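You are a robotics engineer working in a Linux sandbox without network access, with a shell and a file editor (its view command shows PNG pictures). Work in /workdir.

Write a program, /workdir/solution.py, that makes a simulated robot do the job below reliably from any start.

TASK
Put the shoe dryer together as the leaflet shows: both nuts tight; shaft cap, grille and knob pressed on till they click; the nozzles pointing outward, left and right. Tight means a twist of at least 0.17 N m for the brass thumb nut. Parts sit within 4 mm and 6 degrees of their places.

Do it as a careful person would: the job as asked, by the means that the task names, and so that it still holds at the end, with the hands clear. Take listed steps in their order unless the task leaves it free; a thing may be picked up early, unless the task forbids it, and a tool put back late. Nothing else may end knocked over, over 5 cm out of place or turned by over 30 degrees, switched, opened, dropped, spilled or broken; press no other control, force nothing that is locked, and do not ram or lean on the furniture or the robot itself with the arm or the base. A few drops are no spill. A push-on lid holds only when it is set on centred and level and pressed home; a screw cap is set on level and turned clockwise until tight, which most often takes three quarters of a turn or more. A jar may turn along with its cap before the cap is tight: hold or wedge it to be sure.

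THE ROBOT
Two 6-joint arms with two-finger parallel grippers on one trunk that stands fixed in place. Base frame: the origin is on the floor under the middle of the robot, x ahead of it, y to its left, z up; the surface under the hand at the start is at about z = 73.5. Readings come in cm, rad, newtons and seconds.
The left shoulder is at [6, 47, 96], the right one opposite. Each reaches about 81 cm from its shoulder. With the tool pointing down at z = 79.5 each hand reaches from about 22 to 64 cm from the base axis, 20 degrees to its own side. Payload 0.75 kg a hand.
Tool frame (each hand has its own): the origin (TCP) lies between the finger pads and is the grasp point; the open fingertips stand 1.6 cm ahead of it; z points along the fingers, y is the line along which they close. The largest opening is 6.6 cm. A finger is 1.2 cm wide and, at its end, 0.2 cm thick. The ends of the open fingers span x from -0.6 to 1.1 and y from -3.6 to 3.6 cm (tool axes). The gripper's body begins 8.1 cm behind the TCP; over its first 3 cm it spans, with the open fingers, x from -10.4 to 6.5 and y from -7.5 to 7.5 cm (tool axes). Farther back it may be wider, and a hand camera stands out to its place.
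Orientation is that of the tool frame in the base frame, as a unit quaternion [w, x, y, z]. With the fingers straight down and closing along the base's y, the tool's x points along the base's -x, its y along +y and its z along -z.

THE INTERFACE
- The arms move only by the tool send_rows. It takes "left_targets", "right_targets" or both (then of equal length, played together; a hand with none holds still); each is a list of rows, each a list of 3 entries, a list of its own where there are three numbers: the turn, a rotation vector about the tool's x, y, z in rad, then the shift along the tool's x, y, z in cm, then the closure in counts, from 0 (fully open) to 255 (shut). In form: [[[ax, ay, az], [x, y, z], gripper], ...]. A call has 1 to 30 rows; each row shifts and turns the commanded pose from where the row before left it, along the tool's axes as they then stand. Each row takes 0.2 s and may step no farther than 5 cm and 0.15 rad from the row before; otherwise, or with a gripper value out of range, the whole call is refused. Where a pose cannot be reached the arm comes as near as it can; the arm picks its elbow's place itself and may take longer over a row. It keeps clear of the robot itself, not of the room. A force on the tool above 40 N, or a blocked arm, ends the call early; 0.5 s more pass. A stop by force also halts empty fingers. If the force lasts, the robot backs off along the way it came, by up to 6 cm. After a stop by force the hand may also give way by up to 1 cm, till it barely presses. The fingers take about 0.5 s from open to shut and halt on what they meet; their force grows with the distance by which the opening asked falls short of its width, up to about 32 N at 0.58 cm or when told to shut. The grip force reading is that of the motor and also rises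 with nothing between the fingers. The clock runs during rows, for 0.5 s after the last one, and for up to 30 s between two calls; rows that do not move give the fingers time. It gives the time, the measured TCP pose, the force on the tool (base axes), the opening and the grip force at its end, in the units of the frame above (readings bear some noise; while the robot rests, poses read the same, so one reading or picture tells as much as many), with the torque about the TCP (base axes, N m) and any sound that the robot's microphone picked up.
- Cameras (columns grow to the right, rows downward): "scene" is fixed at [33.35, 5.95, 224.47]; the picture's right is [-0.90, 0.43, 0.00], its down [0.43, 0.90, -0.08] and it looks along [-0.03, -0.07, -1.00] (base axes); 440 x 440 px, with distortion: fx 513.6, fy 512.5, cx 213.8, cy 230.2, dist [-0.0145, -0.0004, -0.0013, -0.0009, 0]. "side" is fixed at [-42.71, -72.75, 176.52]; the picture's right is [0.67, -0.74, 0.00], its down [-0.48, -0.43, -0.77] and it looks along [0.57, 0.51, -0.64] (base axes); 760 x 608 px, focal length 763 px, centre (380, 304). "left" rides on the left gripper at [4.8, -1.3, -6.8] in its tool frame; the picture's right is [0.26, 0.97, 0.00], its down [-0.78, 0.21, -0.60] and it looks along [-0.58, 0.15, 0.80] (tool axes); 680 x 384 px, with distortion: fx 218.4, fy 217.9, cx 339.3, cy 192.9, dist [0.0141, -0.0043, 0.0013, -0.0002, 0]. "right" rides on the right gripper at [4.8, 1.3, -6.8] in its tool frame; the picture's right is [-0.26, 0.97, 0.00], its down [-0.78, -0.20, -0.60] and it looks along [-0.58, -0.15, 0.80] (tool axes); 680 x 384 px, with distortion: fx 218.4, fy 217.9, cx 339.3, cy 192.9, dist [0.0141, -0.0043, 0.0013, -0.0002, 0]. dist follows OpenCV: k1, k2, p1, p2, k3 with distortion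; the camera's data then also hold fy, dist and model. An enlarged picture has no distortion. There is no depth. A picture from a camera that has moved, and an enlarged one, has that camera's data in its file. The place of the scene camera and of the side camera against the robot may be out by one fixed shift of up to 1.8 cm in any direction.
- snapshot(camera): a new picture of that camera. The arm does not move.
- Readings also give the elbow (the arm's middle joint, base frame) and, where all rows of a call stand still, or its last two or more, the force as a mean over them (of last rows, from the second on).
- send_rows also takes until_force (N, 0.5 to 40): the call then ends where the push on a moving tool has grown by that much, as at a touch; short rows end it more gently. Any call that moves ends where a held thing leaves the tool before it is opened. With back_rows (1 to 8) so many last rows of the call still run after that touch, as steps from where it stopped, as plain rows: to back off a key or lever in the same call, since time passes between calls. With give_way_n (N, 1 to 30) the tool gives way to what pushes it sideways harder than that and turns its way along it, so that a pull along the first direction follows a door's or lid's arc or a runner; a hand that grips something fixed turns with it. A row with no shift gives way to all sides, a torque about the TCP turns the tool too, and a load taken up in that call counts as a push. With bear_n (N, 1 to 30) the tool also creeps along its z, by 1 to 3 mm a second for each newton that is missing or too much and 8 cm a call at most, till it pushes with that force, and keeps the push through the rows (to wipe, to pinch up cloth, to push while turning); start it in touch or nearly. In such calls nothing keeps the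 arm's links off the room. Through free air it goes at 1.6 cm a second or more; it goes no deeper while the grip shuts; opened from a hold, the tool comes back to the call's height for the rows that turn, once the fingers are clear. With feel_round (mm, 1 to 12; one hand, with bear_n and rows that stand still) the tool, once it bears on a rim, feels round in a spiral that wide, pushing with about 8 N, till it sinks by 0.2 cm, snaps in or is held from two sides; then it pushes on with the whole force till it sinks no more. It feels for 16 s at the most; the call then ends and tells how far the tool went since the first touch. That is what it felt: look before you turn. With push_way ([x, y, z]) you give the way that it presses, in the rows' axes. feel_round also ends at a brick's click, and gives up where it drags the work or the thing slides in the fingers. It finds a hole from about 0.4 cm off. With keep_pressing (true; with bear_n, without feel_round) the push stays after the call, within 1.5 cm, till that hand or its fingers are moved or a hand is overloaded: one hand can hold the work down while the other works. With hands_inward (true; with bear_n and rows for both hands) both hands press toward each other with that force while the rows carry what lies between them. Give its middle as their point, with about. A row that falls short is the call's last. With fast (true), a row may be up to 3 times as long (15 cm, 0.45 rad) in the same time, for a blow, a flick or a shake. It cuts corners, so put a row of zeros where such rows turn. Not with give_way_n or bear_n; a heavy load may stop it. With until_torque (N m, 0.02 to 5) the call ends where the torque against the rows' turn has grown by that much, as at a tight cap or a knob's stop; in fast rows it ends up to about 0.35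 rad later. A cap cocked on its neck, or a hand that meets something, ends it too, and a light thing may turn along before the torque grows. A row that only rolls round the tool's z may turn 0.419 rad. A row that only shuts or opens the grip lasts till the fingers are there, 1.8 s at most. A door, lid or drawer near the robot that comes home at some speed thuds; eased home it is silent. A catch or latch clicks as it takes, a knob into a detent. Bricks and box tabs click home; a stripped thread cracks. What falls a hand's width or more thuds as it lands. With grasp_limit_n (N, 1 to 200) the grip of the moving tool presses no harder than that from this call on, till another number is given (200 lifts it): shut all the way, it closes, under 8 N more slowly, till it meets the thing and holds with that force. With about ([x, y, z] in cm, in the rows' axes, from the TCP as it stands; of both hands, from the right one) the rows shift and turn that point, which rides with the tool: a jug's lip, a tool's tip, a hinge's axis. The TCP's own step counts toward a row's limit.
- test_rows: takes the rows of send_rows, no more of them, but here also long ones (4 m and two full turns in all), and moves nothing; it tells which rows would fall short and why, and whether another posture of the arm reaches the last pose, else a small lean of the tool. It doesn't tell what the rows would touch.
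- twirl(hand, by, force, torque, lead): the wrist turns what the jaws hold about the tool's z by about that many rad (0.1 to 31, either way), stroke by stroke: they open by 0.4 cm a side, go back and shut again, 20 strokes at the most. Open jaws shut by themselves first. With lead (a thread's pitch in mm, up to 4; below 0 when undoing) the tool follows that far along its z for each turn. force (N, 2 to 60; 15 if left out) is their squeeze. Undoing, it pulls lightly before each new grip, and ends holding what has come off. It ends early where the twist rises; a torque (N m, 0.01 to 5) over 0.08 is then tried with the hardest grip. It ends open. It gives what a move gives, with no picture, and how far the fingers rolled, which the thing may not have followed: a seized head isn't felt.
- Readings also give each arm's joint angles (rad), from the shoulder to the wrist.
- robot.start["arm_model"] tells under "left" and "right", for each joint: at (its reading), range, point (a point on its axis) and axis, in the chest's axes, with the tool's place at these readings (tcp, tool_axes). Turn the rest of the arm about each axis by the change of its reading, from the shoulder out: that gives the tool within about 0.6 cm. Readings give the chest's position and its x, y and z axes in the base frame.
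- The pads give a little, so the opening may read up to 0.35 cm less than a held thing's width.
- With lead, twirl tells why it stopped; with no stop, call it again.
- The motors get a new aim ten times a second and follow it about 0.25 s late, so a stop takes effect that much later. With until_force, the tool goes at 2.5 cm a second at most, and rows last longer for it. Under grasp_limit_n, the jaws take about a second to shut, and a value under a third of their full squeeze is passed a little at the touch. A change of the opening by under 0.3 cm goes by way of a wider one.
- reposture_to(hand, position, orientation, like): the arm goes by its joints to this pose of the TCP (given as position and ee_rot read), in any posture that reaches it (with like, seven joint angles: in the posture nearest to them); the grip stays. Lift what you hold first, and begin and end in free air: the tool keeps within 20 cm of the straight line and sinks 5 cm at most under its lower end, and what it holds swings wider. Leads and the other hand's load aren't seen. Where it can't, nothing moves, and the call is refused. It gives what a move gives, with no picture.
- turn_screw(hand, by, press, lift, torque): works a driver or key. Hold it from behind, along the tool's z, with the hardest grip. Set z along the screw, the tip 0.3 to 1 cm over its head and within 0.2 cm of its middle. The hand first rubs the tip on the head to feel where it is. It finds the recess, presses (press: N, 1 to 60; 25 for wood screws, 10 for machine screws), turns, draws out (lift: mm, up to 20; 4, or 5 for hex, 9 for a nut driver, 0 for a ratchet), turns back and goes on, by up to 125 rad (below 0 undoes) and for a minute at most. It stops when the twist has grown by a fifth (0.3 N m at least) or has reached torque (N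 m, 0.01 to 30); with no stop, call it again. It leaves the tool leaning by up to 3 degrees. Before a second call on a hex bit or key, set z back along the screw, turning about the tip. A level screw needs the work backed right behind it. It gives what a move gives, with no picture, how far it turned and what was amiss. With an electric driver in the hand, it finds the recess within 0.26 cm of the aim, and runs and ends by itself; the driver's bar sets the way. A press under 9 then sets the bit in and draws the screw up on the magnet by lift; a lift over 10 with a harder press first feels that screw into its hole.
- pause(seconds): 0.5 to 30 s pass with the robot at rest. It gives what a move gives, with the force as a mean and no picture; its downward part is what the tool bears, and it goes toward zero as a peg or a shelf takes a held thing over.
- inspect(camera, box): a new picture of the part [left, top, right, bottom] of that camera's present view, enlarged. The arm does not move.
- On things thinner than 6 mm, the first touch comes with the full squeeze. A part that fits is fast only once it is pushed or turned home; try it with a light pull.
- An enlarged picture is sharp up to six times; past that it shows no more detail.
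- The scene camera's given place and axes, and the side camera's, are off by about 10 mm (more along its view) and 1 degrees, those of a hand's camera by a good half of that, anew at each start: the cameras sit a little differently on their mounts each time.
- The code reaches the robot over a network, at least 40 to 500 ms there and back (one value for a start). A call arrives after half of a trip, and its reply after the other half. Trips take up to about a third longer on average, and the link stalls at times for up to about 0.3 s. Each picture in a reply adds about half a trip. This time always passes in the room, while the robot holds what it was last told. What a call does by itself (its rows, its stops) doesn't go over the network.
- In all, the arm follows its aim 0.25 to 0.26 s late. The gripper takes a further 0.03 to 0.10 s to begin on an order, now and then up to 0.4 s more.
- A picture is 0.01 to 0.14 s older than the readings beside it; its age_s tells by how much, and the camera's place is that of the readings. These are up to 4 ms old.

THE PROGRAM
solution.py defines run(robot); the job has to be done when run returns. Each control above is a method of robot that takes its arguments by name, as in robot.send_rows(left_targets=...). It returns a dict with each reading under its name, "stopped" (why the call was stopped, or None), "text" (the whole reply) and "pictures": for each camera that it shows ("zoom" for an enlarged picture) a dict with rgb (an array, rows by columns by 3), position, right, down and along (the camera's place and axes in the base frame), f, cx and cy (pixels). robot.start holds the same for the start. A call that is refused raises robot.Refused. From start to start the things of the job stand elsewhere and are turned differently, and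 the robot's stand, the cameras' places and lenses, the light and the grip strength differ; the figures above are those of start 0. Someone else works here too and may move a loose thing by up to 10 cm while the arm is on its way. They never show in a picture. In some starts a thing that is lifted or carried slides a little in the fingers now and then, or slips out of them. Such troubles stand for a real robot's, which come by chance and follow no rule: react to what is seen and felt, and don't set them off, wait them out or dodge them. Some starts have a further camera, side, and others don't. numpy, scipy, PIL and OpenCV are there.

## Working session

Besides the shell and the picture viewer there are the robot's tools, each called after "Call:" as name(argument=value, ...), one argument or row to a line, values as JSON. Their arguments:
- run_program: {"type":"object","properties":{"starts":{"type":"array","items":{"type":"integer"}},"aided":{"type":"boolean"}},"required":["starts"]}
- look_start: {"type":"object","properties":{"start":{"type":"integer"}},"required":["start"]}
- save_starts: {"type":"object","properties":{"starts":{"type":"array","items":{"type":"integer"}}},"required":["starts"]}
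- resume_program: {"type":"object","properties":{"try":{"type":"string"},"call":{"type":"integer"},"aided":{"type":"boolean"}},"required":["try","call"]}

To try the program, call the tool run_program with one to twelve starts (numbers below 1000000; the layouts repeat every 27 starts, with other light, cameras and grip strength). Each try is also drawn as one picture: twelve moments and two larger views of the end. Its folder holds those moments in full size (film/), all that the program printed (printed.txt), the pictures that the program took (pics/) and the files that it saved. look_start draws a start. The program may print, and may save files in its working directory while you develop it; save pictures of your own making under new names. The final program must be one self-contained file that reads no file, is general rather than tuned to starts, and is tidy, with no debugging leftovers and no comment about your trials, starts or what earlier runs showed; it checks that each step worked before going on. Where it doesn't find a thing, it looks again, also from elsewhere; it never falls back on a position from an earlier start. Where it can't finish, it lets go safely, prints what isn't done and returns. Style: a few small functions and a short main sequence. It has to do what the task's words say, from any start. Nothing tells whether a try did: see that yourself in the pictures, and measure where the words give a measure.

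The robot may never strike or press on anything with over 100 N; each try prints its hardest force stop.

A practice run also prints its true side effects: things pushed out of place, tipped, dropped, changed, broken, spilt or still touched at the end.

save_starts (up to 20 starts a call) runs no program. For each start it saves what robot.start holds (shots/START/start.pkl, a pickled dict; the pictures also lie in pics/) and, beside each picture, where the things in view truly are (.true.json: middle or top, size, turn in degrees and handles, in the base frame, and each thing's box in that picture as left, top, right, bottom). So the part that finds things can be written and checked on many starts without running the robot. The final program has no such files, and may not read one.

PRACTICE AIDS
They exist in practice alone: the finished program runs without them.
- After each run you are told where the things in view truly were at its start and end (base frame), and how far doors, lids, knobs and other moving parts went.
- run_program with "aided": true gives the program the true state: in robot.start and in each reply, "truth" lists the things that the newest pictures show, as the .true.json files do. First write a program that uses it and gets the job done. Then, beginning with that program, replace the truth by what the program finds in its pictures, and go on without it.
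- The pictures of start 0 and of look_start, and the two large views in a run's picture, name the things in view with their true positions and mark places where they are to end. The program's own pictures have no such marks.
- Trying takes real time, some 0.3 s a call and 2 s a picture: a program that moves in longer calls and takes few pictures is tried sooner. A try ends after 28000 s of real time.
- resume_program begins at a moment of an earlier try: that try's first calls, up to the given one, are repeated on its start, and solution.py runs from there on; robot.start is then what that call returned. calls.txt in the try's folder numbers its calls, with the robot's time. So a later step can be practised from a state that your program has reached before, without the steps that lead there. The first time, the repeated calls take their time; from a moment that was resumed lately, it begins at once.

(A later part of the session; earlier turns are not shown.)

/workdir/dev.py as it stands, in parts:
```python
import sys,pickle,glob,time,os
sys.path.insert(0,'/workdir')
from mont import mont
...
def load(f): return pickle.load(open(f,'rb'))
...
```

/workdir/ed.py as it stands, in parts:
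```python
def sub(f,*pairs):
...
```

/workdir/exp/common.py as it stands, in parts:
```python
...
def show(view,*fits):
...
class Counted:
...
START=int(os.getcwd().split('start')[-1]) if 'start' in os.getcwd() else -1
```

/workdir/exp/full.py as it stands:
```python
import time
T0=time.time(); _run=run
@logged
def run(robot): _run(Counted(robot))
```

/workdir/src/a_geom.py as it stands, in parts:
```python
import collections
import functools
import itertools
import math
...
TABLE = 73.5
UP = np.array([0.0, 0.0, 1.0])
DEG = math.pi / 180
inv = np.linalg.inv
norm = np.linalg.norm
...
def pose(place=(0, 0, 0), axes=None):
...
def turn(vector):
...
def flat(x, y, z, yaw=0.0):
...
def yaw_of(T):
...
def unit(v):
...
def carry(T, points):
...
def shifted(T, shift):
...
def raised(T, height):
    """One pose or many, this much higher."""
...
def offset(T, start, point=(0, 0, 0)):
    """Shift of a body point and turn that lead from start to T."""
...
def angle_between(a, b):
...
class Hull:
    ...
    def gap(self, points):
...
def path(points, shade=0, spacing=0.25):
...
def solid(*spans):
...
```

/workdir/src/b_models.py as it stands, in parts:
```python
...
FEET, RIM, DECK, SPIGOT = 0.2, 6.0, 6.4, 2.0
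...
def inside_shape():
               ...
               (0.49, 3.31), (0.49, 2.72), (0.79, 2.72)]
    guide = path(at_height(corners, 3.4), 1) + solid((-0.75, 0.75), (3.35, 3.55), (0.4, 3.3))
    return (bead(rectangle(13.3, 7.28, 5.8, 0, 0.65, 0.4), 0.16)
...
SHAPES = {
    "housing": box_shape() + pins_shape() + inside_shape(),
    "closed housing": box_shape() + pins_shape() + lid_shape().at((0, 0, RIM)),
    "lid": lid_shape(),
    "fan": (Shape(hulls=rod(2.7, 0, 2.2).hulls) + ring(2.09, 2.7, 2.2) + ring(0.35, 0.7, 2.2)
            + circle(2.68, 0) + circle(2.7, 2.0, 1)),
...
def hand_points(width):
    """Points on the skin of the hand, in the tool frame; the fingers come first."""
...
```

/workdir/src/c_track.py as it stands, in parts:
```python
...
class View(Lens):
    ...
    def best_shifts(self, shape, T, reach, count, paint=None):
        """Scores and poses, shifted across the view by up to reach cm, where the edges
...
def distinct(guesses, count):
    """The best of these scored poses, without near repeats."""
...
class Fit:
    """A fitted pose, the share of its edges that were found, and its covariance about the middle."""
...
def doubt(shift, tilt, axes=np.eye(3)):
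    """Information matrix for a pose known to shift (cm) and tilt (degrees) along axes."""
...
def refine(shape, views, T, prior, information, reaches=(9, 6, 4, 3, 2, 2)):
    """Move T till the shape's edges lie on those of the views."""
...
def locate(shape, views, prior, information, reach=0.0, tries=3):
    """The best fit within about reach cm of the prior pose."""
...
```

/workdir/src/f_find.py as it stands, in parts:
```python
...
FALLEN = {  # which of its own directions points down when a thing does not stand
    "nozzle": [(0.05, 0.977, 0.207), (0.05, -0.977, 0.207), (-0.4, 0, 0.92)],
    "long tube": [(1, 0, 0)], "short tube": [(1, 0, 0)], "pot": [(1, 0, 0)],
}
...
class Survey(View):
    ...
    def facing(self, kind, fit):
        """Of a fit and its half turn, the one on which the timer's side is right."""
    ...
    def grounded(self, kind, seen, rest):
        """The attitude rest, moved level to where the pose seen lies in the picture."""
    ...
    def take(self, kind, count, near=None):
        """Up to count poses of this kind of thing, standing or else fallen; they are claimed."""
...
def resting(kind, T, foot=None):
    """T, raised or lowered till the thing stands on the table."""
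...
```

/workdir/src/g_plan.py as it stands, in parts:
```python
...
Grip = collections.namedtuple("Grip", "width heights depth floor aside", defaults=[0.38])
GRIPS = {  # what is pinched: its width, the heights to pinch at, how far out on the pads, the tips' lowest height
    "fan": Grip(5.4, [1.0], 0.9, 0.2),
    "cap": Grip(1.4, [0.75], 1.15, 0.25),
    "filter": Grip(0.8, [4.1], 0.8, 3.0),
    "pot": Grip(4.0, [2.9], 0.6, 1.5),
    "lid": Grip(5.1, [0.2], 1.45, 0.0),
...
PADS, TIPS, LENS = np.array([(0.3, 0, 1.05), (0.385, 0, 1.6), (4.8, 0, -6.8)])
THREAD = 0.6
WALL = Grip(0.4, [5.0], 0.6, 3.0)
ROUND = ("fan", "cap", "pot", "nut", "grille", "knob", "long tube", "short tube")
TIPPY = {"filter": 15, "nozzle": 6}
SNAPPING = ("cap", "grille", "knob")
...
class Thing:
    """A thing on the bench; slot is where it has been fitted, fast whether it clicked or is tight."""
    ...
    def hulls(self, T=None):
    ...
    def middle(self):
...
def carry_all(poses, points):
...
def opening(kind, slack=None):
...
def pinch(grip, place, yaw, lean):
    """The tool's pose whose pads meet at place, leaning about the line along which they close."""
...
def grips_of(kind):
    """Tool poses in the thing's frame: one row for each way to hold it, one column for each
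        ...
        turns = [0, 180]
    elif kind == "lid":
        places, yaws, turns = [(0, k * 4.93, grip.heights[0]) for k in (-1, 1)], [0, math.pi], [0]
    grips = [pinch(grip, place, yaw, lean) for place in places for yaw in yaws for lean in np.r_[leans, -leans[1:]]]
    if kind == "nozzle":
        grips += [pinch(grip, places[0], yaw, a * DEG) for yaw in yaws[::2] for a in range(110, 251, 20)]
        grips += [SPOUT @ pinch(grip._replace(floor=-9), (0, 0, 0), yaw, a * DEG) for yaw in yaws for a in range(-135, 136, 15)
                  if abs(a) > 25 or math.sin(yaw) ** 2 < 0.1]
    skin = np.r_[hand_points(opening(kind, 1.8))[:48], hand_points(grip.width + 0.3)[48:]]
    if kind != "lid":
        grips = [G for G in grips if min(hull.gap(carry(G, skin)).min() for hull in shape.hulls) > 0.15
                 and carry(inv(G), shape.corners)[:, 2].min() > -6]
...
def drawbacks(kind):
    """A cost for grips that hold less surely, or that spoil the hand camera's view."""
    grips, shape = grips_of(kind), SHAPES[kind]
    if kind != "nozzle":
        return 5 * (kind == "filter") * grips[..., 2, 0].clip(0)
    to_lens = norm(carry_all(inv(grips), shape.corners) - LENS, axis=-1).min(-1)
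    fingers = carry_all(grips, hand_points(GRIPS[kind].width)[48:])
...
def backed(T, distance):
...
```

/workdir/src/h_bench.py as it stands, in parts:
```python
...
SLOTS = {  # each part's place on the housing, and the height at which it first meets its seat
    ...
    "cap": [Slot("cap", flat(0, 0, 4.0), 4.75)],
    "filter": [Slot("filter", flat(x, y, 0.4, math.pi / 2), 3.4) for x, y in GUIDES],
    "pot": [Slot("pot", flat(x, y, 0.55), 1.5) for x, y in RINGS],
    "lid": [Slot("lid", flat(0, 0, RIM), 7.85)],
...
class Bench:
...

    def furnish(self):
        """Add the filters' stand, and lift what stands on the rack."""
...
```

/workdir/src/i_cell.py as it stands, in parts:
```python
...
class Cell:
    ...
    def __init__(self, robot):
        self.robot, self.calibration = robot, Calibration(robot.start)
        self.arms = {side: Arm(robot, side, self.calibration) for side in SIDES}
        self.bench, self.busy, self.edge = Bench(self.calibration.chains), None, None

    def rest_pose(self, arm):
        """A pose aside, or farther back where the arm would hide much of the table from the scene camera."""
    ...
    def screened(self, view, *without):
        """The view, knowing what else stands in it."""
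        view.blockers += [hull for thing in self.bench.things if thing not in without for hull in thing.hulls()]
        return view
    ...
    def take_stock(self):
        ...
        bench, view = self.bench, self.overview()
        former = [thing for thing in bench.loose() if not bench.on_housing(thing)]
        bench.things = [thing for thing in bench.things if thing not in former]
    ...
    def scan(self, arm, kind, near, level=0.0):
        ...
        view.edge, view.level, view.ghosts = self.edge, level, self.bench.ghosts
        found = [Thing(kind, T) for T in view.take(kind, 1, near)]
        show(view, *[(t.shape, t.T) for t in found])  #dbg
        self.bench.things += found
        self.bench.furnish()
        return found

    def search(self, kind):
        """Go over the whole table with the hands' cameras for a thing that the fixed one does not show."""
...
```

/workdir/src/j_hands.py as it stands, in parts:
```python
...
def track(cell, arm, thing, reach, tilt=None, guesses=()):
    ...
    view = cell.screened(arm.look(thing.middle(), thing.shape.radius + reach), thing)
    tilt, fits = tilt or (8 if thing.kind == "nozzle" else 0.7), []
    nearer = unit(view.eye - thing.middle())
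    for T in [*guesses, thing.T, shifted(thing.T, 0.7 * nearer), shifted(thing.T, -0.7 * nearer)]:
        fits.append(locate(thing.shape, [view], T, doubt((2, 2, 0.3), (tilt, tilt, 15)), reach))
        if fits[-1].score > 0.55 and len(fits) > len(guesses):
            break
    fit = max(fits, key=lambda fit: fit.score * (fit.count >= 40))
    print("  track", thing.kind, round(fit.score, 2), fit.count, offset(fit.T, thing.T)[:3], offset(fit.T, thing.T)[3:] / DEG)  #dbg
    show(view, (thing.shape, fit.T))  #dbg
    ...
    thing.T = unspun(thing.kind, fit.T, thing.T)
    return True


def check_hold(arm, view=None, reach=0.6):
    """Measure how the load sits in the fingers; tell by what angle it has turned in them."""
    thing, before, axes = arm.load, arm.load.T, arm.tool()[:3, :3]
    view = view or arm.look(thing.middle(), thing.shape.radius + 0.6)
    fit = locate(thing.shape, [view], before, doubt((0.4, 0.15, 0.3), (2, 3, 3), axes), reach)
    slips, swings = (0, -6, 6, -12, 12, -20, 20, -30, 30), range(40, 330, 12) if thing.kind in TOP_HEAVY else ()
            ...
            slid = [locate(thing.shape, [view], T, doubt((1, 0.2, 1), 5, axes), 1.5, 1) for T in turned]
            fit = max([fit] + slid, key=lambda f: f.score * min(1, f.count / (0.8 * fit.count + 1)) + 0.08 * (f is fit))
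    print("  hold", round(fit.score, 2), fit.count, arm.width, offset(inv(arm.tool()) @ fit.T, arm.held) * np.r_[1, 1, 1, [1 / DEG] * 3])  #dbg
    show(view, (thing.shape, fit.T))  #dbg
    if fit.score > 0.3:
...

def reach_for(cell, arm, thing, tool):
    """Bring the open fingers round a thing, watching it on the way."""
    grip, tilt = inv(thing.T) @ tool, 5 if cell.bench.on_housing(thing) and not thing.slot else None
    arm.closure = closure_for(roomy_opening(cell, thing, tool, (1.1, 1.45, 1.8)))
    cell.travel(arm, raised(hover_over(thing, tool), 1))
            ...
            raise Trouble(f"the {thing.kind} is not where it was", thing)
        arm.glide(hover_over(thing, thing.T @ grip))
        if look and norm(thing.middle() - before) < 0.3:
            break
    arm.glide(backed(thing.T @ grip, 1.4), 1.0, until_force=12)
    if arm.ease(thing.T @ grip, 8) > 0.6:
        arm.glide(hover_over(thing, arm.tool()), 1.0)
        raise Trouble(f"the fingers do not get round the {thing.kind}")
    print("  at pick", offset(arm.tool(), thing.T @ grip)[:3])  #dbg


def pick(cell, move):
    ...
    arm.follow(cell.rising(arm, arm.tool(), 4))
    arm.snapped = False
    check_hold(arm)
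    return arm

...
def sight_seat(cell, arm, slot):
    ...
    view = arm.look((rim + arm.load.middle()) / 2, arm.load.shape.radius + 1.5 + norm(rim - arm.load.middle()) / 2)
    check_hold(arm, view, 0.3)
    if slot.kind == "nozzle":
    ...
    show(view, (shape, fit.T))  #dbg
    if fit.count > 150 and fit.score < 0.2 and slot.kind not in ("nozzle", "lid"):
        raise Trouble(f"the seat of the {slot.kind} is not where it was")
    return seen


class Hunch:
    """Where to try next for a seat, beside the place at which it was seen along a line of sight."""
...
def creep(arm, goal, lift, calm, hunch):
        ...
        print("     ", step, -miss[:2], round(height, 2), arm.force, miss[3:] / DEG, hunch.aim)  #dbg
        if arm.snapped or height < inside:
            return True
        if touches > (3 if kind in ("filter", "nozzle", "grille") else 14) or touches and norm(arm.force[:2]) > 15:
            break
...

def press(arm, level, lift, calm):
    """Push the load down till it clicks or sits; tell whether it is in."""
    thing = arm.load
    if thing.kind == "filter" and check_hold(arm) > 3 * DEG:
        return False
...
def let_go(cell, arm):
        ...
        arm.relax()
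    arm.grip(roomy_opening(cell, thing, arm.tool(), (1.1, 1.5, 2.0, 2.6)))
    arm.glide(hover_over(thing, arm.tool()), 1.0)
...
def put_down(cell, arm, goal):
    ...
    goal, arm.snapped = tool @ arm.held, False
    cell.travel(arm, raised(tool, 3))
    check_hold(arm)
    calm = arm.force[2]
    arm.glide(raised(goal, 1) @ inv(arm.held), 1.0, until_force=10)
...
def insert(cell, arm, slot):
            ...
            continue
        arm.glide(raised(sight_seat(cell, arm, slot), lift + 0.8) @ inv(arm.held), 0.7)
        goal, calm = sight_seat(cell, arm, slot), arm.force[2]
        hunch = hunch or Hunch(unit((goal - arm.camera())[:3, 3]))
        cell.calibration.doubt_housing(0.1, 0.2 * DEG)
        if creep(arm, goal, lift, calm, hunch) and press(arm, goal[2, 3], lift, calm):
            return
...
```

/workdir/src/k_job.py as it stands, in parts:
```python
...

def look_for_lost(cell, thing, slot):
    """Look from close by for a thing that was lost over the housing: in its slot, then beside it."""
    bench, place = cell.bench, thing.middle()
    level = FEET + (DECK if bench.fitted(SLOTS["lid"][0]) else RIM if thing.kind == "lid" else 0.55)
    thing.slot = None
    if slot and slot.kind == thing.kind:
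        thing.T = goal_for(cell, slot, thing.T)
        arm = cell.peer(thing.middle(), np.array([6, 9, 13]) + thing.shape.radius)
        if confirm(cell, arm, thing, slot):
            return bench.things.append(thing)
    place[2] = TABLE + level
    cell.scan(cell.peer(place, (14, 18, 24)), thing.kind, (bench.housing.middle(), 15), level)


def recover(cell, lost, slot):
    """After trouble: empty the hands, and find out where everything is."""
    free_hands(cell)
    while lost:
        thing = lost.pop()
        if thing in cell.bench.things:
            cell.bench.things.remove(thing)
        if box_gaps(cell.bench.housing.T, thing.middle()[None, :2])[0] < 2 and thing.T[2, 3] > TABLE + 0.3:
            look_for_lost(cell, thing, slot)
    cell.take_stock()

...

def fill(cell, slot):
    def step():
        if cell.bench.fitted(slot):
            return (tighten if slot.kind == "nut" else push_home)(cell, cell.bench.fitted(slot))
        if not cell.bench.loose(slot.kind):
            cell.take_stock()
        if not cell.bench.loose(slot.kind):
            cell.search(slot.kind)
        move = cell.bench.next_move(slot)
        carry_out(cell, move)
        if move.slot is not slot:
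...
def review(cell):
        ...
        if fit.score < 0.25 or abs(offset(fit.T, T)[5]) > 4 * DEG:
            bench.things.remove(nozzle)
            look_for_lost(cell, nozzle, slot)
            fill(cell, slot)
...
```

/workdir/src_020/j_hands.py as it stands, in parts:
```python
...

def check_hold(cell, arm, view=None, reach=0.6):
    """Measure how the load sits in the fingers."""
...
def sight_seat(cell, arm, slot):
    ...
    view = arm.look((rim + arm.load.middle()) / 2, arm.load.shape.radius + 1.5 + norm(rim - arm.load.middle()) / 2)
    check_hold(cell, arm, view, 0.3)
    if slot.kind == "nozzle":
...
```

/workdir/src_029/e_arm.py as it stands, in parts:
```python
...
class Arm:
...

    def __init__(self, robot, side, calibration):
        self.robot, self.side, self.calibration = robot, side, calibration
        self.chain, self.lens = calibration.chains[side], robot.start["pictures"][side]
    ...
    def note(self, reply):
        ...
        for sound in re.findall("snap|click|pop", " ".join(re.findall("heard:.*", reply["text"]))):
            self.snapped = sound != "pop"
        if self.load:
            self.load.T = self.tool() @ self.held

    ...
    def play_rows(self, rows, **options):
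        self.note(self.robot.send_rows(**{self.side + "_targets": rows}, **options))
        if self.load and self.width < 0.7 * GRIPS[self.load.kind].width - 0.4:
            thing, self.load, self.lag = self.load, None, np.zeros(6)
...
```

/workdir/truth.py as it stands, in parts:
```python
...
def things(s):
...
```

```bash
cd /workdir && rm -rf src_030 && cp -r src src_030 && cat ed.py && cat > /tmp/e1.py <<'E'
import sys; sys.path.insert(0,'/workdir')
from ed import sub
# A
sub('h_bench','flat(x, y, 0.4, math.pi / 2), 3.4)','flat(x, y, 0.6, math.pi / 2), 3.4)','flat(x, y, 0.55), 1.5)','flat(x, y, 0.6), 1.5)')
sub('j_hands','''    tilt, fits = tilt or (8 if thing.kind == "nozzle" else 0.7), []
    nearer = unit(view.eye - thing.middle())
    for T in [*guesses, thing.T, shifted(thing.T, 0.7 * nearer), shifted(thing.T, -0.7 * nearer)]:
        fits.append(locate(thing.shape, [view], T, doubt((2, 2, 0.3), (tilt, tilt, 15)), reach))
        if fits[-1].score > 0.55 and len(fits) > len(guesses):
            break
    fit = max(fits, key=lambda fit: fit.score * (fit.count >= 40))
''','''    tilt = tilt or (8 if thing.kind == "nozzle" else 0.7)
    unsure, nearer = doubt((2, 2, 0.3), (tilt, tilt, 15)), unit(view.eye - thing.middle())
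    fits = [locate(thing.shape, [view], T, unsure, 0.4) for T in guesses]
    for depth in 0, 0.7, -0.7:
        fits.append(locate(thing.shape, [view], shifted(thing.T, depth * nearer), unsure, reach))
        if fits[-1].score > 0.55:
            break
    fit = max(fits, key=lambda fit: fit.score * (fit.count >= 40) + 0.04 * (fit in fits[:len(guesses)]))
''')
# C
sub('b_models','solid((-0.75, 0.75), (3.35, 3.55), (0.4, 3.3))','solid((-0.75, 0.75), (2.75, 3.55), (0.4, 3.3))')
sub('a_geom','import collections\n','import collections\nimport copy\n')
sub('i_cell','view.blockers += [hull for thing in self.bench.things if thing not in without for hull in thing.hulls()]',
 'view.blockers = view.blockers + [hull for t in self.bench.things if t not in without for hull in t.hulls()]')
sub('j_hands','def check_hold(arm, view=None, reach=0.6):','def check_hold(cell, arm, view=None, reach=0.6):',
'''    view = view or arm.look(thing.middle(), thing.shape.radius + 0.6)
''','''    view = cell.screened(copy.copy(view or arm.look(thing.middle(), thing.shape.radius + 0.6)), thing)
''',
'''            fit = max([fit] + slid, key=lambda f: f.score * min(1, f.count / (0.8 * fit.count + 1)) + 0.08 * (f is fit))
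''','''            fit = max([fit] + slid, key=lambda f: f.score * min(1, f.count / (0.8 * fit.count + 1)) + 0.08 * (f is fit)
                      - 0.5 * (thing.shape.radius < 2) * norm(offset(f.T, before)[3:]))
''',
'''    arm.snapped = False
    check_hold(arm)
    return arm''','''    arm.snapped = False
    check_hold(cell, arm)
    return arm''',
'check_hold(arm, view, 0.3)','check_hold(cell, arm, view, 0.3)',
'def press(arm, level, lift, calm):','def press(cell, arm, level, lift, calm):',
'check_hold(arm) > 3 * DEG','check_hold(cell, arm) > 3 * DEG',
'''        return True
    check_hold(arm)
''','''        return True
    check_hold(cell, arm)
''',
'''raised(tool, 3))
    check_hold(arm)
''','''raised(tool, 3))
    check_hold(cell, arm)
''',
'and press(arm, goal','and press(cell, arm, goal')
# D
sub('j_hands','''def reach_for(cell, arm, thing, tool):
    """Bring the open fingers round a thing, watching it on the way."""
    grip, tilt = inv(thing.T) @ tool, 5 if cell.bench.on_housing(thing) and not thing.slot else None
''','''def gripping(cell, thing, grip):
    """The tool's pose for a grip; on a nozzle, with the fingertips well clear of what it rests on."""
    tool, low = thing.T @ grip, max(TABLE - 0.2, carry(thing.T, thing.shape.corners)[:, 2].min())
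    floor = low + (0.9 if cell.bench.on_housing(thing) else 0.5) if thing.kind == "nozzle" else 0
    return raised(tool, max(0, floor - carry(tool, hand_points(opening(thing.kind))[:12])[:, 2].min()))


def reach_for(cell, arm, thing, tool):
    """Bring the open fingers round a thing, watching it on the way."""
    grip, tilt = inv(thing.T) @ tool, 5 if cell.bench.aloft(thing) and not thing.slot else None
''',
'''        arm.glide(hover_over(thing, thing.T @ grip))
''','''        tool = gripping(cell, thing, grip)
        arm.glide(hover_over(thing, tool))
''',
'''    arm.glide(backed(thing.T @ grip, 1.4), 1.0, until_force=12)
    if arm.ease(thing.T @ grip, 8) > 0.6:
        arm.glide(hover_over(thing, arm.tool()), 1.0)
        raise Trouble(f"the fingers do not get round the {thing.kind}")
    print("  at pick", offset(arm.tool(), thing.T @ grip)[:3])  #dbg
''','''    arm.glide(backed(tool, 1.4), 1.0, until_force=12)
    if arm.ease(tool, 8) > (1.0 if thing.kind in FALLEN else 0.6):
        arm.glide(hover_over(thing, arm.tool()), 1.0)
        raise Trouble(f"the fingers do not get round the {thing.kind}")
    print("  at pick", offset(arm.tool(), tool)[:3])  #dbg
''')
# E
sub('j_hands','(1.1, 1.5, 2.0, 2.6)))','[1.1] if thing.kind == "cap" else (1.1, 1.5, 2.0, 2.6)))')
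# F
sub('e_arm','def __init__(self, robot, side, calibration):\n        self.robot, self.side, self.calibration = robot, side, calibration',
 'def __init__(self, robot, side, calibration, bench):\n        self.robot, self.side, self.calibration, self.bench = robot, side, calibration, bench',
'''            self.snapped = sound != "pop"
''','''            self.snapped = sound != "pop"
            self.bench.hear(self.snapped, self.tool()[:3, 3])
''',
'self.width < 0.7 * GRIPS[self.load.kind].width - 0.4','self.width < min(0.7 * GRIPS[self.load.kind].width - 0.4, 2.0)')
sub('i_cell','''        self.arms = {side: Arm(robot, side, self.calibration) for side in SIDES}
        self.bench, self.busy, self.edge = Bench(self.calibration.chains), None, None
''','''        self.bench, self.busy, self.edge = Bench(self.calibration.chains), None, None
        self.arms = {side: Arm(robot, side, self.calibration, self.bench) for side in SIDES}
''',
'if not bench.on_housing(thing)]','if not bench.aloft(thing)]')
sub('h_bench','''    def furnish(self):''','''    def aloft(self, thing):
        """Whether a thing lies on the housing or, being the lid, on anything else."""
        return self.on_housing(thing) or thing.kind == "lid" and thing.T[2, 3] > TABLE + 0.6

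    def hear(self, snapped, place):
        """Note that the snap-on part nearest to a place has gone home, or come off."""
        thing = min((t for t in self.things if t.kind in SNAPPING), key=lambda t: norm(t.middle() - place), default=None)
        if thing and thing.slot:
            thing.fast = snapped

    def furnish(self):''')
# G
sub('j_hands','''    if fit.count > 150 and fit.score < 0.2 and slot.kind not in ("nozzle", "lid"):
        raise Trouble(f"the seat of the {slot.kind} is not where it was")
''','''    if fit.count > 150 and fit.score < 0.2 and slot.kind not in ("nozzle", "lid"):
        raise Trouble(f"the seat of the {slot.kind} is not where it was")
    if fit.count > 100 and fit.score < 0.2 and slot.kind == "nozzle":
        raise Trouble(f"the {base.kind} is not on its spigot", base)
''')
# I
sub('j_hands','''        if arm.snapped or height < inside:
            return True
''','''        if arm.snapped or height < inside:
            return arm.snapped or norm(miss[:2]) < 0.9
''',
'''        arm.glide(raised(sight_seat(cell, arm, slot), lift + 0.8) @ inv(arm.held), 0.7)
        goal, calm = sight_seat(cell, arm, slot), arm.force[2]
        hunch = hunch or Hunch(unit((goal - arm.camera())[:3, 3]))
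''','''        goal, calm = poise(cell, arm, slot, lift + 0.8), arm.force[2]
        hunch = hunch or Hunch(unit((goal - arm.camera())[:3, 3]))
''',
'''class Hunch:''','''def poise(cell, arm, slot, height):
    """Bring the load this high over its slot; tell the slot's pose as it is seen from there."""
    goal = sight_seat(cell, arm, slot)
    for _ in range(3):
        arm.glide(raised(goal, height) @ inv(arm.held), 0.7)
        goal = sight_seat(cell, arm, slot)
        if norm((goal - arm.load.T)[:2, 3]) < 0.7:
            break
    return goal


class Hunch:''')
E
python /tmp/e1.py
```

```text
def sub(f,*pairs):
    s=open(f).read()
    for a,b in zip(pairs[::2],pairs[1::2]):
        assert s.count(a)==1,(f,a,s.count(a)); s=s.replace(a,b)
    open(f,'w').write(s)Traceback (most recent call last):
  File "/tmp/e1.py", line 4, in <module>
    sub('h_bench','flat(x, y, 0.4, math.pi / 2), 3.4)','flat(x, y, 0.6, math.pi / 2), 3.4)','flat(x, y, 0.55), 1.5)','flat(x, y, 0.6), 1.5)')
    ~~~^^^^^^^^^^^^^^^^^^^^^^^^^^^^^^^^^^^^^^^^^^^^^^^^^^^^^^^^^^^^^^^^^^^^^^^^^^^^^^^^^^^^^^^^^^^^^^^^^^^^^^^^^^^^^^^^^^^^^^^^^^^^^^^^^^^^^^
  File "/workdir/ed.py", line 2, in sub
    s=open(f).read()
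      ~~~~^^^
FileNotFoundError: [Errno 2] No such file or directory: 'h_bench'
```

```bash
cd /workdir && cat > ed.py <<'E'
def sub(f,*pairs):
    if not f.endswith('.py'): f='/workdir/src/%s.py'%f
    s=open(f).read()
    for a,b in zip(pairs[::2],pairs[1::2]):
        assert s.count(a)==1,(f,a,s.count(a)); s=s.replace(a,b)
    open(f,'w').write(s)
E
python /tmp/e1.py && cat dev.py | head -60 && cat > /tmp/g1.py <<'E'
import sys; sys.path.insert(0,'/workdir')
from dev import *
for kind in ('long tube','short tube'):
    G=grips_of(kind)[:,0]; sh=SHAPES[kind]
    lens=carry_all(G,LENS[None]); gap=np.min([h.gap(lens)[...,0] for h in sh.hulls],0)
    x,_,z=(inv(G)[:,:3,3]-LENS).T; ang=np.degrees(np.arctan2(x,z))
    h=carry_all(G,PADS[None])[:,0,2]; lean=np.degrees(np.arcsin(G[:,2,0].clip(-1,1)))
    print(kind)
    for r in zip(h,lean,gap,ang): print('%5.1f %4.0f gap %4.1f ang %4.0f'%r,end=' | ')
    print()
E
python /tmp/g1.py
```

```text
import sys,pickle,glob,time,os
sys.path.insert(0,'/workdir')
from mont import mont
PAR={}
def P(n,v): return PAR.setdefault(n,v)
for f in sorted(glob.glob('/workdir/src/[a-y]_*.py')): exec(compile(open(f).read(),f,'exec'))
np.set_printoptions(precision=2,suppress=True,linewidth=200)
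def quat(q): return Rotation.from_quat([q[1],q[2],q[3],q[0]]).as_matrix()
def campose(p):
    u,_,v=np.linalg.svd(np.c_[p['right'],p['down'],p['along']]); return pose(p['position'],u@v)
def load(f): return pickle.load(open(f,'rb'))
def overlay(view,shape,T,col=(0,255,0),im=None,gamma=0.7):
    if im is None: im=(255*(view.rgb[:,:,::-1]/255.)**gamma).astype('u1').copy()
    rows=view.visible(shape,T,3000)
    if len(rows):
        _,at,n=view.project(rows,T); d,s=view.nearest_edges(at,n,rows[:,6],3)
        for a,dd,ss in zip(at,d,s): cv2.circle(im,tuple(np.round(a*4).astype(int)),3,col if abs(dd)<1.5 and ss>.25 else (0,0,255),-1,cv2.LINE_AA,2)
    return im
def merge(tiles,k=3):
    f=tiles[0]['f']; n=440*k
    cx=max(t['cx'] for t in tiles); cy=max(t['cy'] for t in tiles); rgb=np.zeros((n,n,3),'u1')
    for t in tiles:
        s=f/t['f']; M=np.array([[s,0,cx-s*t['cx']],[0,s,cy-s*t['cy']]])
        cv2.warpAffine(t['rgb'],M,(n,n),rgb,cv2.INTER_LINEAR,cv2.BORDER_TRANSPARENT)
    return dict(tiles[0],rgb=rgb,f=f,cx=cx,cy=cy)
import json
def pic(f):
    p=json.load(open(f[:-4]+'.json')); p={k:(np.array(v) if isinstance(v,list) else v) for k,v in p.items()}; p['rgb']=cv2.imread(f)[:,:,::-1]; return p
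def survey(s): return load(glob.glob(f'/workdir/runs/*_start{s}/survey.pkl')[0])
NAMES={'dryer housing':'housing','dryer lid':'lid','yellow fan wheel':'fan','red shaft cap':'cap','blue filter':'filter','green charcoal pot':'pot','long air tube':'long tube','short air tube':'short tube','orange nozzle':'nozzle'}
def truths(tr):
    out={}
    for t in tr:
        if t['name'] not in NAMES: continue
        k=NAMES[t['name']]; T=flat(*t['centre'][:2],t['foot_top_z'][0],t.get('yaw',0)*DEG)
        if k=='nozzle' and t.get('tilt',0)<5: T=T@pose((-1.4,0,0))
        out[(k,)+tuple(np.round(t['centre'],0))]=(k,T,t)
    return list(out.values())
def scene_view(s):
    d=survey(s); m=merge(d['tiles']); V=View(m,campose(m)); tr=truths(d['truth'])
    H=[T for k,T,t in tr if k=='housing'][0]
    f=locate(SHAPES['housing'],[V],H,doubt([5,5,.01],[.01,.01,3]),6)
    return d,m,View(m,H@inv(f.T)@V.camera),tr
def rectify(V,T,x,y,k=20,grid=True):
    xs,ys=np.meshgrid(np.arange(-x,x,1/k),np.arange(y,-y,-1/k))
    at=V.pixels(carry(T,np.stack([xs,ys,0*xs],-1))).astype('f4')
    im=cv2.remap(V.rgb,at[...,0],at[...,1],cv2.INTER_CUBIC)[:,:,::-1].copy()
    if grid:
        for a in range(-x,x+1):
            for b in range(-y,y+1): cv2.circle(im,(int((a+x)*k),int((y-b)*k)),2 if a%5==0 and b%5==0 else 0,(0,255,0),-1)
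    return im
def bench_of(s):
    th,g,tb,am,cp=load(f'/workdir/v/things{s}.pkl'); st={'arm_model':am,'chest position':cp}
    B=Bench({a:Chain(st,a) for a in SIDES}); B.things=[Thing(*t) for t in th]; B.ground,B.table=g,tb; return B
def draw_bench(B,marks=()):
    top=B.terrain().levels[0]; im=cv2.applyColorMap((np.sqrt((top-TABLE).clip(0,30)/30)*255).astype('u1'),cv2.COLORMAP_JET); im[~B.table]//=2
    for T in marks: cv2.polylines(im,[Terrain.cells(carry(T,[(13.5,7.5,0),(-13.5,7.5,0),(-13.5,-7.5,0),(13.5,-7.5,0)]))[:,::-1].astype('i4')],True,(255,255,255))
    return im[::-1,::-1][40:440,100:850].copy()
_TH={}
def raw(d,n):
long tube
  9.8   -0 gap  3.8 ang  -14 |   9.8    7 gap  4.3 ang  -18 |   9.8   15 gap  4.7 ang  -22 |   9.9   22 gap  4.9 ang  -26 |   9.9   30 gap  5.0 ang  -30 |   9.9   37 gap  5.0 ang  -34 |   9.9   44 gap  4.8 ang  -38 |   9.9   50 gap  4.5 ang  -41 |  10.0   57 gap  4.1 ang  -45 |  10.0   65 gap  3.5 ang  -49 |  10.1   75 gap  4.3 ang  -55 |  10.2   90 gap  5.6 ang  -63 |   9.9   -7 gap  3.9 ang  -10 |   9.9  -15 gap  4.4 ang   -6 |   9.9  -22 gap  5.0 ang   -2 |  10.0  -30 gap  5.7 ang    3 |  10.0  -37 gap  6.1 ang    6 |  10.0  -44 gap  6.5 ang   10 |  10.1  -50 gap  6.6 ang   14 |  10.1  -57 gap  6.7 ang   18 |  10.2  -65 gap  6.7 ang   23 |  10.3  -75 gap  6.4 ang   29 |  10.4  -90 gap  5.6 ang   38 |   7.5   -0 gap  3.0 ang  -16 |   7.5    7 gap  2.1 ang  -19 |   7.5   15 gap  2.4 ang  -23 |   7.6   22 gap  2.6 ang  -27 |   7.6   30 gap  2.7 ang  -30 |   7.6   37 gap  2.7 ang  -34 |   7.6   44 gap  2.5 ang  -37 |   7.6   50 gap  2.2 ang  -40 |   7.7   57 gap  2.4 ang  -43 |   7.7   65 gap  3.1 ang  -47 |   7.8   75 gap  4.2 ang  -52 |   7.9   90 gap  5.6 ang  -59 |   7.6   -7 gap  3.5 ang  -13 |   7.6  -15 gap  4.4 ang   -9 |   7.6  -22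 gap  5.0 ang   -5 |   7.7  -30 gap  5.7 ang   -2 |   7.7  -37 gap  6.1 ang    2 |   7.7  -44 gap  6.5 ang    5 |   7.8  -50 gap  6.6 ang    8 |   7.8  -57 gap  6.7 ang   11 |   7.9  -65 gap  6.7 ang   15 |   8.0  -75 gap  6.4 ang   19 |   8.1  -90 gap  5.6 ang   26 |   4.7   57 gap  2.0 ang  -40 |   4.7   65 gap  3.1 ang  -43 |   4.8   75 gap  4.2 ang  -47 |   4.9   90 gap  5.6 ang  -52 |   4.8  -57 gap  6.7 ang   -1 |   4.9  -65 gap  6.7 ang    1 |   5.0  -75 gap  6.4 ang    3 |   5.1  -90 gap  5.6 ang    4 |  11.1   -0 gap  5.1 ang  -13 |  11.1    7 gap  5.6 ang  -17 |  11.1   15 gap  6.0 ang  -22 |  11.2   22 gap  6.2 ang  -26 |  11.2   30 gap  6.3 ang  -30 |  11.2   37 gap  6.3 ang  -34 |  11.2   44 gap  6.1 ang  -38 |  11.2   50 gap  5.8 ang  -42 |  11.3   57 gap  5.4 ang  -46 |  11.3   65 gap  4.8 ang  -51 |  11.4   75 gap  4.6 ang  -56 |  11.5   90 gap  5.6 ang  -65 |  11.2   -7 gap  4.5 ang   -9 |  11.2  -15 gap  4.8 ang   -4 |  11.2  -22 gap  5.0 ang   -0 |  11.3  -30 gap  5.7 ang    5 |  11.3  -37 gap  6.1 ang    9 |  11.3  -44 gap  6.5 ang   13 |  11.4  -50 gap  6.6 ang   17 |  11.4  -57 gap  6.7 ang   21 |  11.5  -65 gap  6.7 ang   26 |  11.6  -75 gap  6.4 ang   33 |  11.7  -90 gap  5.6 ang   44 | 
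short tube
  4.1   -0 gap  4.1 ang  -20 |   4.1    7 gap  4.6 ang  -23 |   4.1   15 gap  5.0 ang  -25 |   4.2   22 gap  5.2 ang  -28 |   4.2   30 gap  5.3 ang  -31 |   4.2   37 gap  5.3 ang  -33 |   4.2   44 gap  5.1 ang  -35 |   4.2   50 gap  4.8 ang  -37 |   4.3   57 gap  4.4 ang  -40 |   4.3   65 gap  3.8 ang  -43 |   4.4   75 gap  4.6 ang  -46 |   4.5   90 gap  5.6 ang  -51 |   4.2   -7 gap  3.9 ang  -18 |   4.2  -15 gap  4.4 ang  -15 |   4.2  -22 gap  5.0 ang  -13 |   4.3  -30 gap  5.7 ang  -11 |   4.3  -37 gap  6.1 ang   -8 |   4.3  -44 gap  6.5 ang   -7 |   4.4  -50 gap  6.6 ang   -5 |   4.4  -57 gap  6.7 ang   -3 |   4.5  -65 gap  6.7 ang   -2 |   4.6  -75 gap  6.4 ang    0 |   4.7  -90 gap  5.6 ang    1 |   2.2   -0 gap  3.0 ang  -24 |   2.1    7 gap  2.6 ang  -25 |   2.1   15 gap  3.0 ang  -27 |   2.2   22 gap  3.2 ang  -29 |   2.2   30 gap  3.3 ang  -31 |   2.2   37 gap  3.3 ang  -32 |   2.2   44 gap  3.1 ang  -34 |   2.2   50 gap  2.8 ang  -35 |   2.3   57 gap  2.4 ang  -37 |   2.3   65 gap  3.4 ang  -39 |   2.4   75 gap  4.2 ang  -41 |   2.5   90 gap  5.6 ang  -43 |   2.2   -7 gap  3.5 ang  -22 |   2.2  -15 gap  4.4 ang  -21 |   2.2  -22 gap  5.0 ang  -19 |   2.3  -30 gap  5.7 ang  -18 |   2.3  -37 gap  6.1 ang  -17 |   2.3  -44 gap  6.5 ang  -16 |   2.4  -50 gap  6.6 ang  -15 |   2.4  -57 gap  6.7 ang  -14 |   2.5  -65 gap  6.7 ang  -14 |   2.6  -75 gap  6.4 ang  -13 |   2.7  -90 gap  5.6 ang  -14 |   5.1   -0 gap  5.1 ang  -19 |   5.1    7 gap  5.6 ang  -21 |   5.1   15 gap  6.0 ang  -25 |   5.2   22 gap  6.2 ang  -27 |   5.2   30 gap  6.3 ang  -31 |   5.2   37 gap  6.3 ang  -33 |   5.2   44 gap  6.1 ang  -36 |   5.2   50 gap  5.8 ang  -38 |   5.3   57 gap  5.4 ang  -41 |   5.3   65 gap  4.8 ang  -44 |   5.4   75 gap  4.6 ang  -48 |   5.5   90 gap  5.6 ang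  -54 |   5.2   -7 gap  4.5 ang  -16 |   5.2  -15 gap  4.8 ang  -13 |   5.2  -22 gap  5.0 ang  -10 |   5.3  -30 gap  5.7 ang   -8 |   5.3  -37 gap  6.1 ang   -5 |   5.3  -44 gap  6.5 ang   -3 |   5.4  -50 gap  6.6 ang   -1 |   5.4  -57 gap  6.7 ang    2 |   5.5  -65 gap  6.7 ang    4 |   5.6  -75 gap  6.4 ang    6 |   5.7  -90 gap  5.6 ang    9 | 
```

```bash
cd /workdir && cat > /tmp/e2.py <<'E'
import sys; sys.path.insert(0,'/workdir')
from ed import sub
# B and the lid's second grip
sub('g_plan','''WALL = Grip(0.4, [5.0], 0.6, 3.0)
''','''WALL, STUB = Grip(0.4, [5.0], 0.6, 3.0), Grip(2.6, [1.5], 0.8, 0.65)
''',
'''    if kind != "lid":
        grips = [G''','''    if kind == "lid":
        grips += [pinch(STUB, (x, y, STUB.heights[0]), math.atan2(y, x) + k * math.pi / 2, lean * DEG)
                  for x, y in SPIGOTS for k in (-1, 1) for lean in range(-50, 51, 10)]
    else:
        grips = [G''',
'''    if kind != "nozzle":
        return 5 * (kind == "filter") * grips[..., 2, 0].clip(0)
''','''    if kind == "lid":
        return STUB_COST * (abs(grips[..., 0, 3]) > 5)
    if "tube" in kind:
        to_lens = np.min([hull.gap(carry_all(grips, LENS[None]))[..., 0] for hull in shape.hulls], 0)
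        foot = inv(grips)[..., :3, 3] - LENS
        return 0.8 * (4.6 - to_lens).clip(0) ** 2 + 9 * np.arctan2(foot[..., 0], foot[..., 2]).clip(0, 0.25)
    if kind != "nozzle":
        return 5 * (kind == "filter") * grips[..., 2, 0].clip(0)
''',
'THREAD = 0.6\n','THREAD = 0.6\nSTUB_COST = 6\n')
sub('i_cell','''        found = [Thing(kind, T) for T in view.take(kind, 1, near)]
''','''        found = [Thing(kind, T) for T in view.take(kind, 1, near)]
        for thing in found:
            rest = resting(kind, thing.T, level or None)
            thing.T = view.grounded(kind, thing.T, rest) if rest[2, 3] > thing.T[2, 3] else thing.T
''',
'''    def search(self, kind):''','''    def find_lid(self):
        """Find a lid that may have come down on other things: roughly from above, then from close by."""
        above, shape, guesses = self.overview(), SHAPES["lid"], []
        above.level = 3
        for T in above.take("lid", 1):
            self.bench.things.append(Thing("lid", raised(T, 3)))
            view = self.peer(T[:3, 3] + 3 * UP, (20, 24, 28)).look(kind=Survey)
            lid, view.level = self.bench.things.pop(), above.level
            for roll, pitch, foot in itertools.product(range(-30, 31, 10), range(-24, 25, 6), (0, 2, 4, 6.2, 8)):
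                attitude = pose(axes=about_z(yaw_of(T)) @ turn(np.array([roll, pitch, 0]) * DEG))
                guesses += view.best_shifts(shape, above.grounded("lid", T, resting("lid", attitude, foot)), 2.0, 1)
            fits = [refine(shape, [view], S, S, doubt(2, 8)) for _, S in distinct(guesses, 40)]
            fit = view.facing("lid", max(fits, key=lambda fit: fit.score * min(1, fit.count / 300), default=Fit(T)))
            print("  LID", round(fit.score, 2), fit.count, fit.T[:3, 3], fit.T[:3, 2], yaw_of(fit.T) / DEG, "rough", T[:3, 3])  #dbg
            show(view, (shape, fit.T))  #dbg
            if fit.score > 0.35:
                lid.T = fit.T
                self.bench.things.append(lid)

    def search(self, kind):''')
sub('k_job','''def look_for_lost(cell, thing, slot):
    """Look from close by for a thing that was lost over the housing: in its slot, then beside it."""
    bench, place = cell.bench, thing.middle()
    level = FEET + (DECK if bench.fitted(SLOTS["lid"][0]) else RIM if thing.kind == "lid" else 0.55)
    thing.slot = None
    if slot and slot.kind == thing.kind:
        thing.T = goal_for(cell, slot, thing.T)
        arm = cell.peer(thing.middle(), np.array([6, 9, 13]) + thing.shape.radius)
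        if confirm(cell, arm, thing, slot):
            return bench.things.append(thing)
    place[2] = TABLE + level
    cell.scan(cell.peer(place, (14, 18, 24)), thing.kind, (bench.housing.middle(), 15), level)
''','''def look_for_lost(cell, thing, slot):
    """Look from close by for a thing that was lost over the housing: in its slot, then beside it."""
    bench, place, slot, thing.slot = cell.bench, thing.middle(), thing.slot or slot, None
    bench.things = [other for other in bench.things if other is not thing]
    over = box_gaps(bench.housing.T, place[None, :2])[0] < 2 and thing.T[2, 3] > TABLE + 0.3
    if over and slot and slot.kind == thing.kind:
        thing.T = goal_for(cell, slot, thing.T)
        if confirm(cell, cell.peer(thing.middle(), np.array([6, 9, 13]) + thing.shape.radius), thing, slot):
            return bench.things.append(thing)
    if thing.kind == "lid":
        cell.find_lid()
    elif over:
        level = FEET + (DECK if bench.fitted(SLOTS["lid"][0]) else 0.55)
        arm = cell.peer(np.r_[place[:2], TABLE + level], (14, 18, 24))
        cell.scan(arm, thing.kind, (bench.housing.middle(), 15), level)
''',
'''        thing = lost.pop()
        if thing in cell.bench.things:
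            cell.bench.things.remove(thing)
        if box_gaps(cell.bench.housing.T, thing.middle()[None, :2])[0] < 2 and thing.T[2, 3] > TABLE + 0.3:
            look_for_lost(cell, thing, slot)
''','''        look_for_lost(cell, lost.pop(), slot)
''',
'''            bench.things.remove(nozzle)
''','',
'''def fill(cell, slot):
    def step():
        if cell.bench.fitted(slot):''','''def fill(cell, slot):
    """Get a slot's part in and fast, after seeing to any of an earlier step that has come loose."""
    earlier = itertools.takewhile(lambda slots: all(other is not slot for other in slots), SLOTS.values())
    earlier = list(itertools.chain(*earlier))

    def step():
        for other in earlier:
            if not is_done(cell.bench, other):
                return fill(cell, other)
        if cell.bench.fitted(slot):''')
E
python /tmp/e2.py && python build.py exp/common.py exp/full.py && python lint.py && (for s in 2 7 13 14 22 16 25 11; do CACHE=1 python t20.py $s & done; wait); nproc
```

```text
2530 lines
unused START
unused brief
unused restore
7: H(42,1)->(34,3) h=0 [0s] tug l3 | l0 r7 l7 l7 l15 l0 l0 r15[3,3.9] l30[3,3.9] r7 r0 r37 r30 r0 l44 r46 r23 r18 r52(c24) extra=0 9s
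22: H(46,-8)->(38,-4) h=0 [0s] ~fan tug r3 | r0 l15 l7 none:filter r15 l0 l0 l7[3,3.9] r7[3,3.9] r0 r15 r7 r30 r0 r0 r31 r15 r2 r1 extra=1 11s
14: H(48,-10)->(36,-10) h=0 [0s] ~nut ~grille ~fan tug r8 | r0 l30 ^filter r0 l15 l0 r30 l22 r0[3,3.9] r30[3,3.9] r0 ~nozzle r30 r22 r0 r37 r0 r23 r23 r3 ^nozzle r15 extra=6 24s
11: H(49,-9)->(35,-9) h=0 [0s] ~grille ~nut ~nut ~fan tug r8 | r0 r44 ^filter r0 l15 r22 l0 l15 r0[3,3.9] r0[3,3.9] r0 r15 r15 r0 r0 r37 r21 r17 r4 r37 extra=5 24s
13: H(44,7)->(38,9) h=0 [0s] ~nut ~fan tug l3 | l0 r22 l0 l0 l7 l7 l0 l0[3,3.9] l7[3,3.9] r37 r22 r65 l30 r15 r0 l23 ^nozzle l30 r32(c17) ~nozzle r39 extra=4 25s
2: H(44,6)->(36,4) h=0 [0s] ~pot ~grille ~nozzle tug l6 | l30(c14) l0 l0 l0 l0 r0 l0 l0[3,3.9] l0[3,3.9] r15 l0 r50 r37 r44 r15 r38 r50 r2 r6 extra=3 28s
16: H(55,12)->(45,14) h=0 [0s] ~short tube ~cap ~fan tug l3 | l7 l0 l0 l0 l7 l7 l0 l0[3,3.9] l7[3,3.9] r44(c12) r30 ~long tube l0 l0 r57(c14) r30 l39 ^nozzle l37 r42(c15) ^nozzle r57 extra=6 28s
25: H(59,-9)->(41,-9) h=0 [0s] ~cap ~pot ~nut ~nut ~fan tug r9 | l22(c12) r0 ^filter r0 l22 l7 r0 l22 r0[3,3.9] r0[3,3.9] r0 r0 r22 r15 r37 r44 r7 r31 r1 r34 extra=6 30s
2
```

```bash
cd /workdir && cat > exp/inj.py <<'E'
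import time
T0=time.time()
def last_truth(name):
    for n in sorted(TRUTH,reverse=True):
        for t in TRUTH[n]:
            if t['name']==name: return n,np.array(t['centre']),t.get('tilt',0),t.get('yaw')
DROPS=[]
_travel=Cell.travel
def travel(self,arm,T):
    if not (arm.load and DROPS and arm.load.kind==DROPS[0][0]): return _travel(self,arm,T)
    kind,part=DROPS.pop(0); follow=arm.follow
    arm.follow=lambda path,**o: follow(path[:max(1,round(part*len(path)))],**o)
    try: _travel(self,arm,T)
    finally: del arm.follow
    thing,arm.load=arm.load,None
    print('INJECT',kind,part,thing.middle())
    arm.grip(6.6); arm.grip(0)
    raise Trouble(f"the {kind} is not in the fingers",thing)
Cell.travel=travel
_recover=recover
def recover(cell,lost,slot):
    _recover(cell,lost,slot)
    print('TRUE lid',last_truth('dryer lid'),[(t.middle(),round(angle_between(t.T[:3,2],UP)/DEG,1),round(yaw_of(t.T)/DEG)) for t in cell.bench.all('lid')])
@logged
def run(robot):
    global STUB_COST
    cell=Cell(Counted(robot)); cell.start(); bring_in_reach(cell)
    for k in ('fan','cap','filter','pot'): del SLOTS[k]
    if START in (74,78): STUB_COST=-8; drawbacks.cache_clear()
    else: DROPS.extend(('lid',p) for p in {65:(0.5,0.6),67:(0.45,0.7,0.8),57:(0.6,0.5,0.9),61:(0.7,1.0)}[START])
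    try: fill(cell,SLOTS['lid'][0])
    finally: stand_down(cell)
E
python build.py exp/common.py exp/inj.py
```

```text
2558 lines
```

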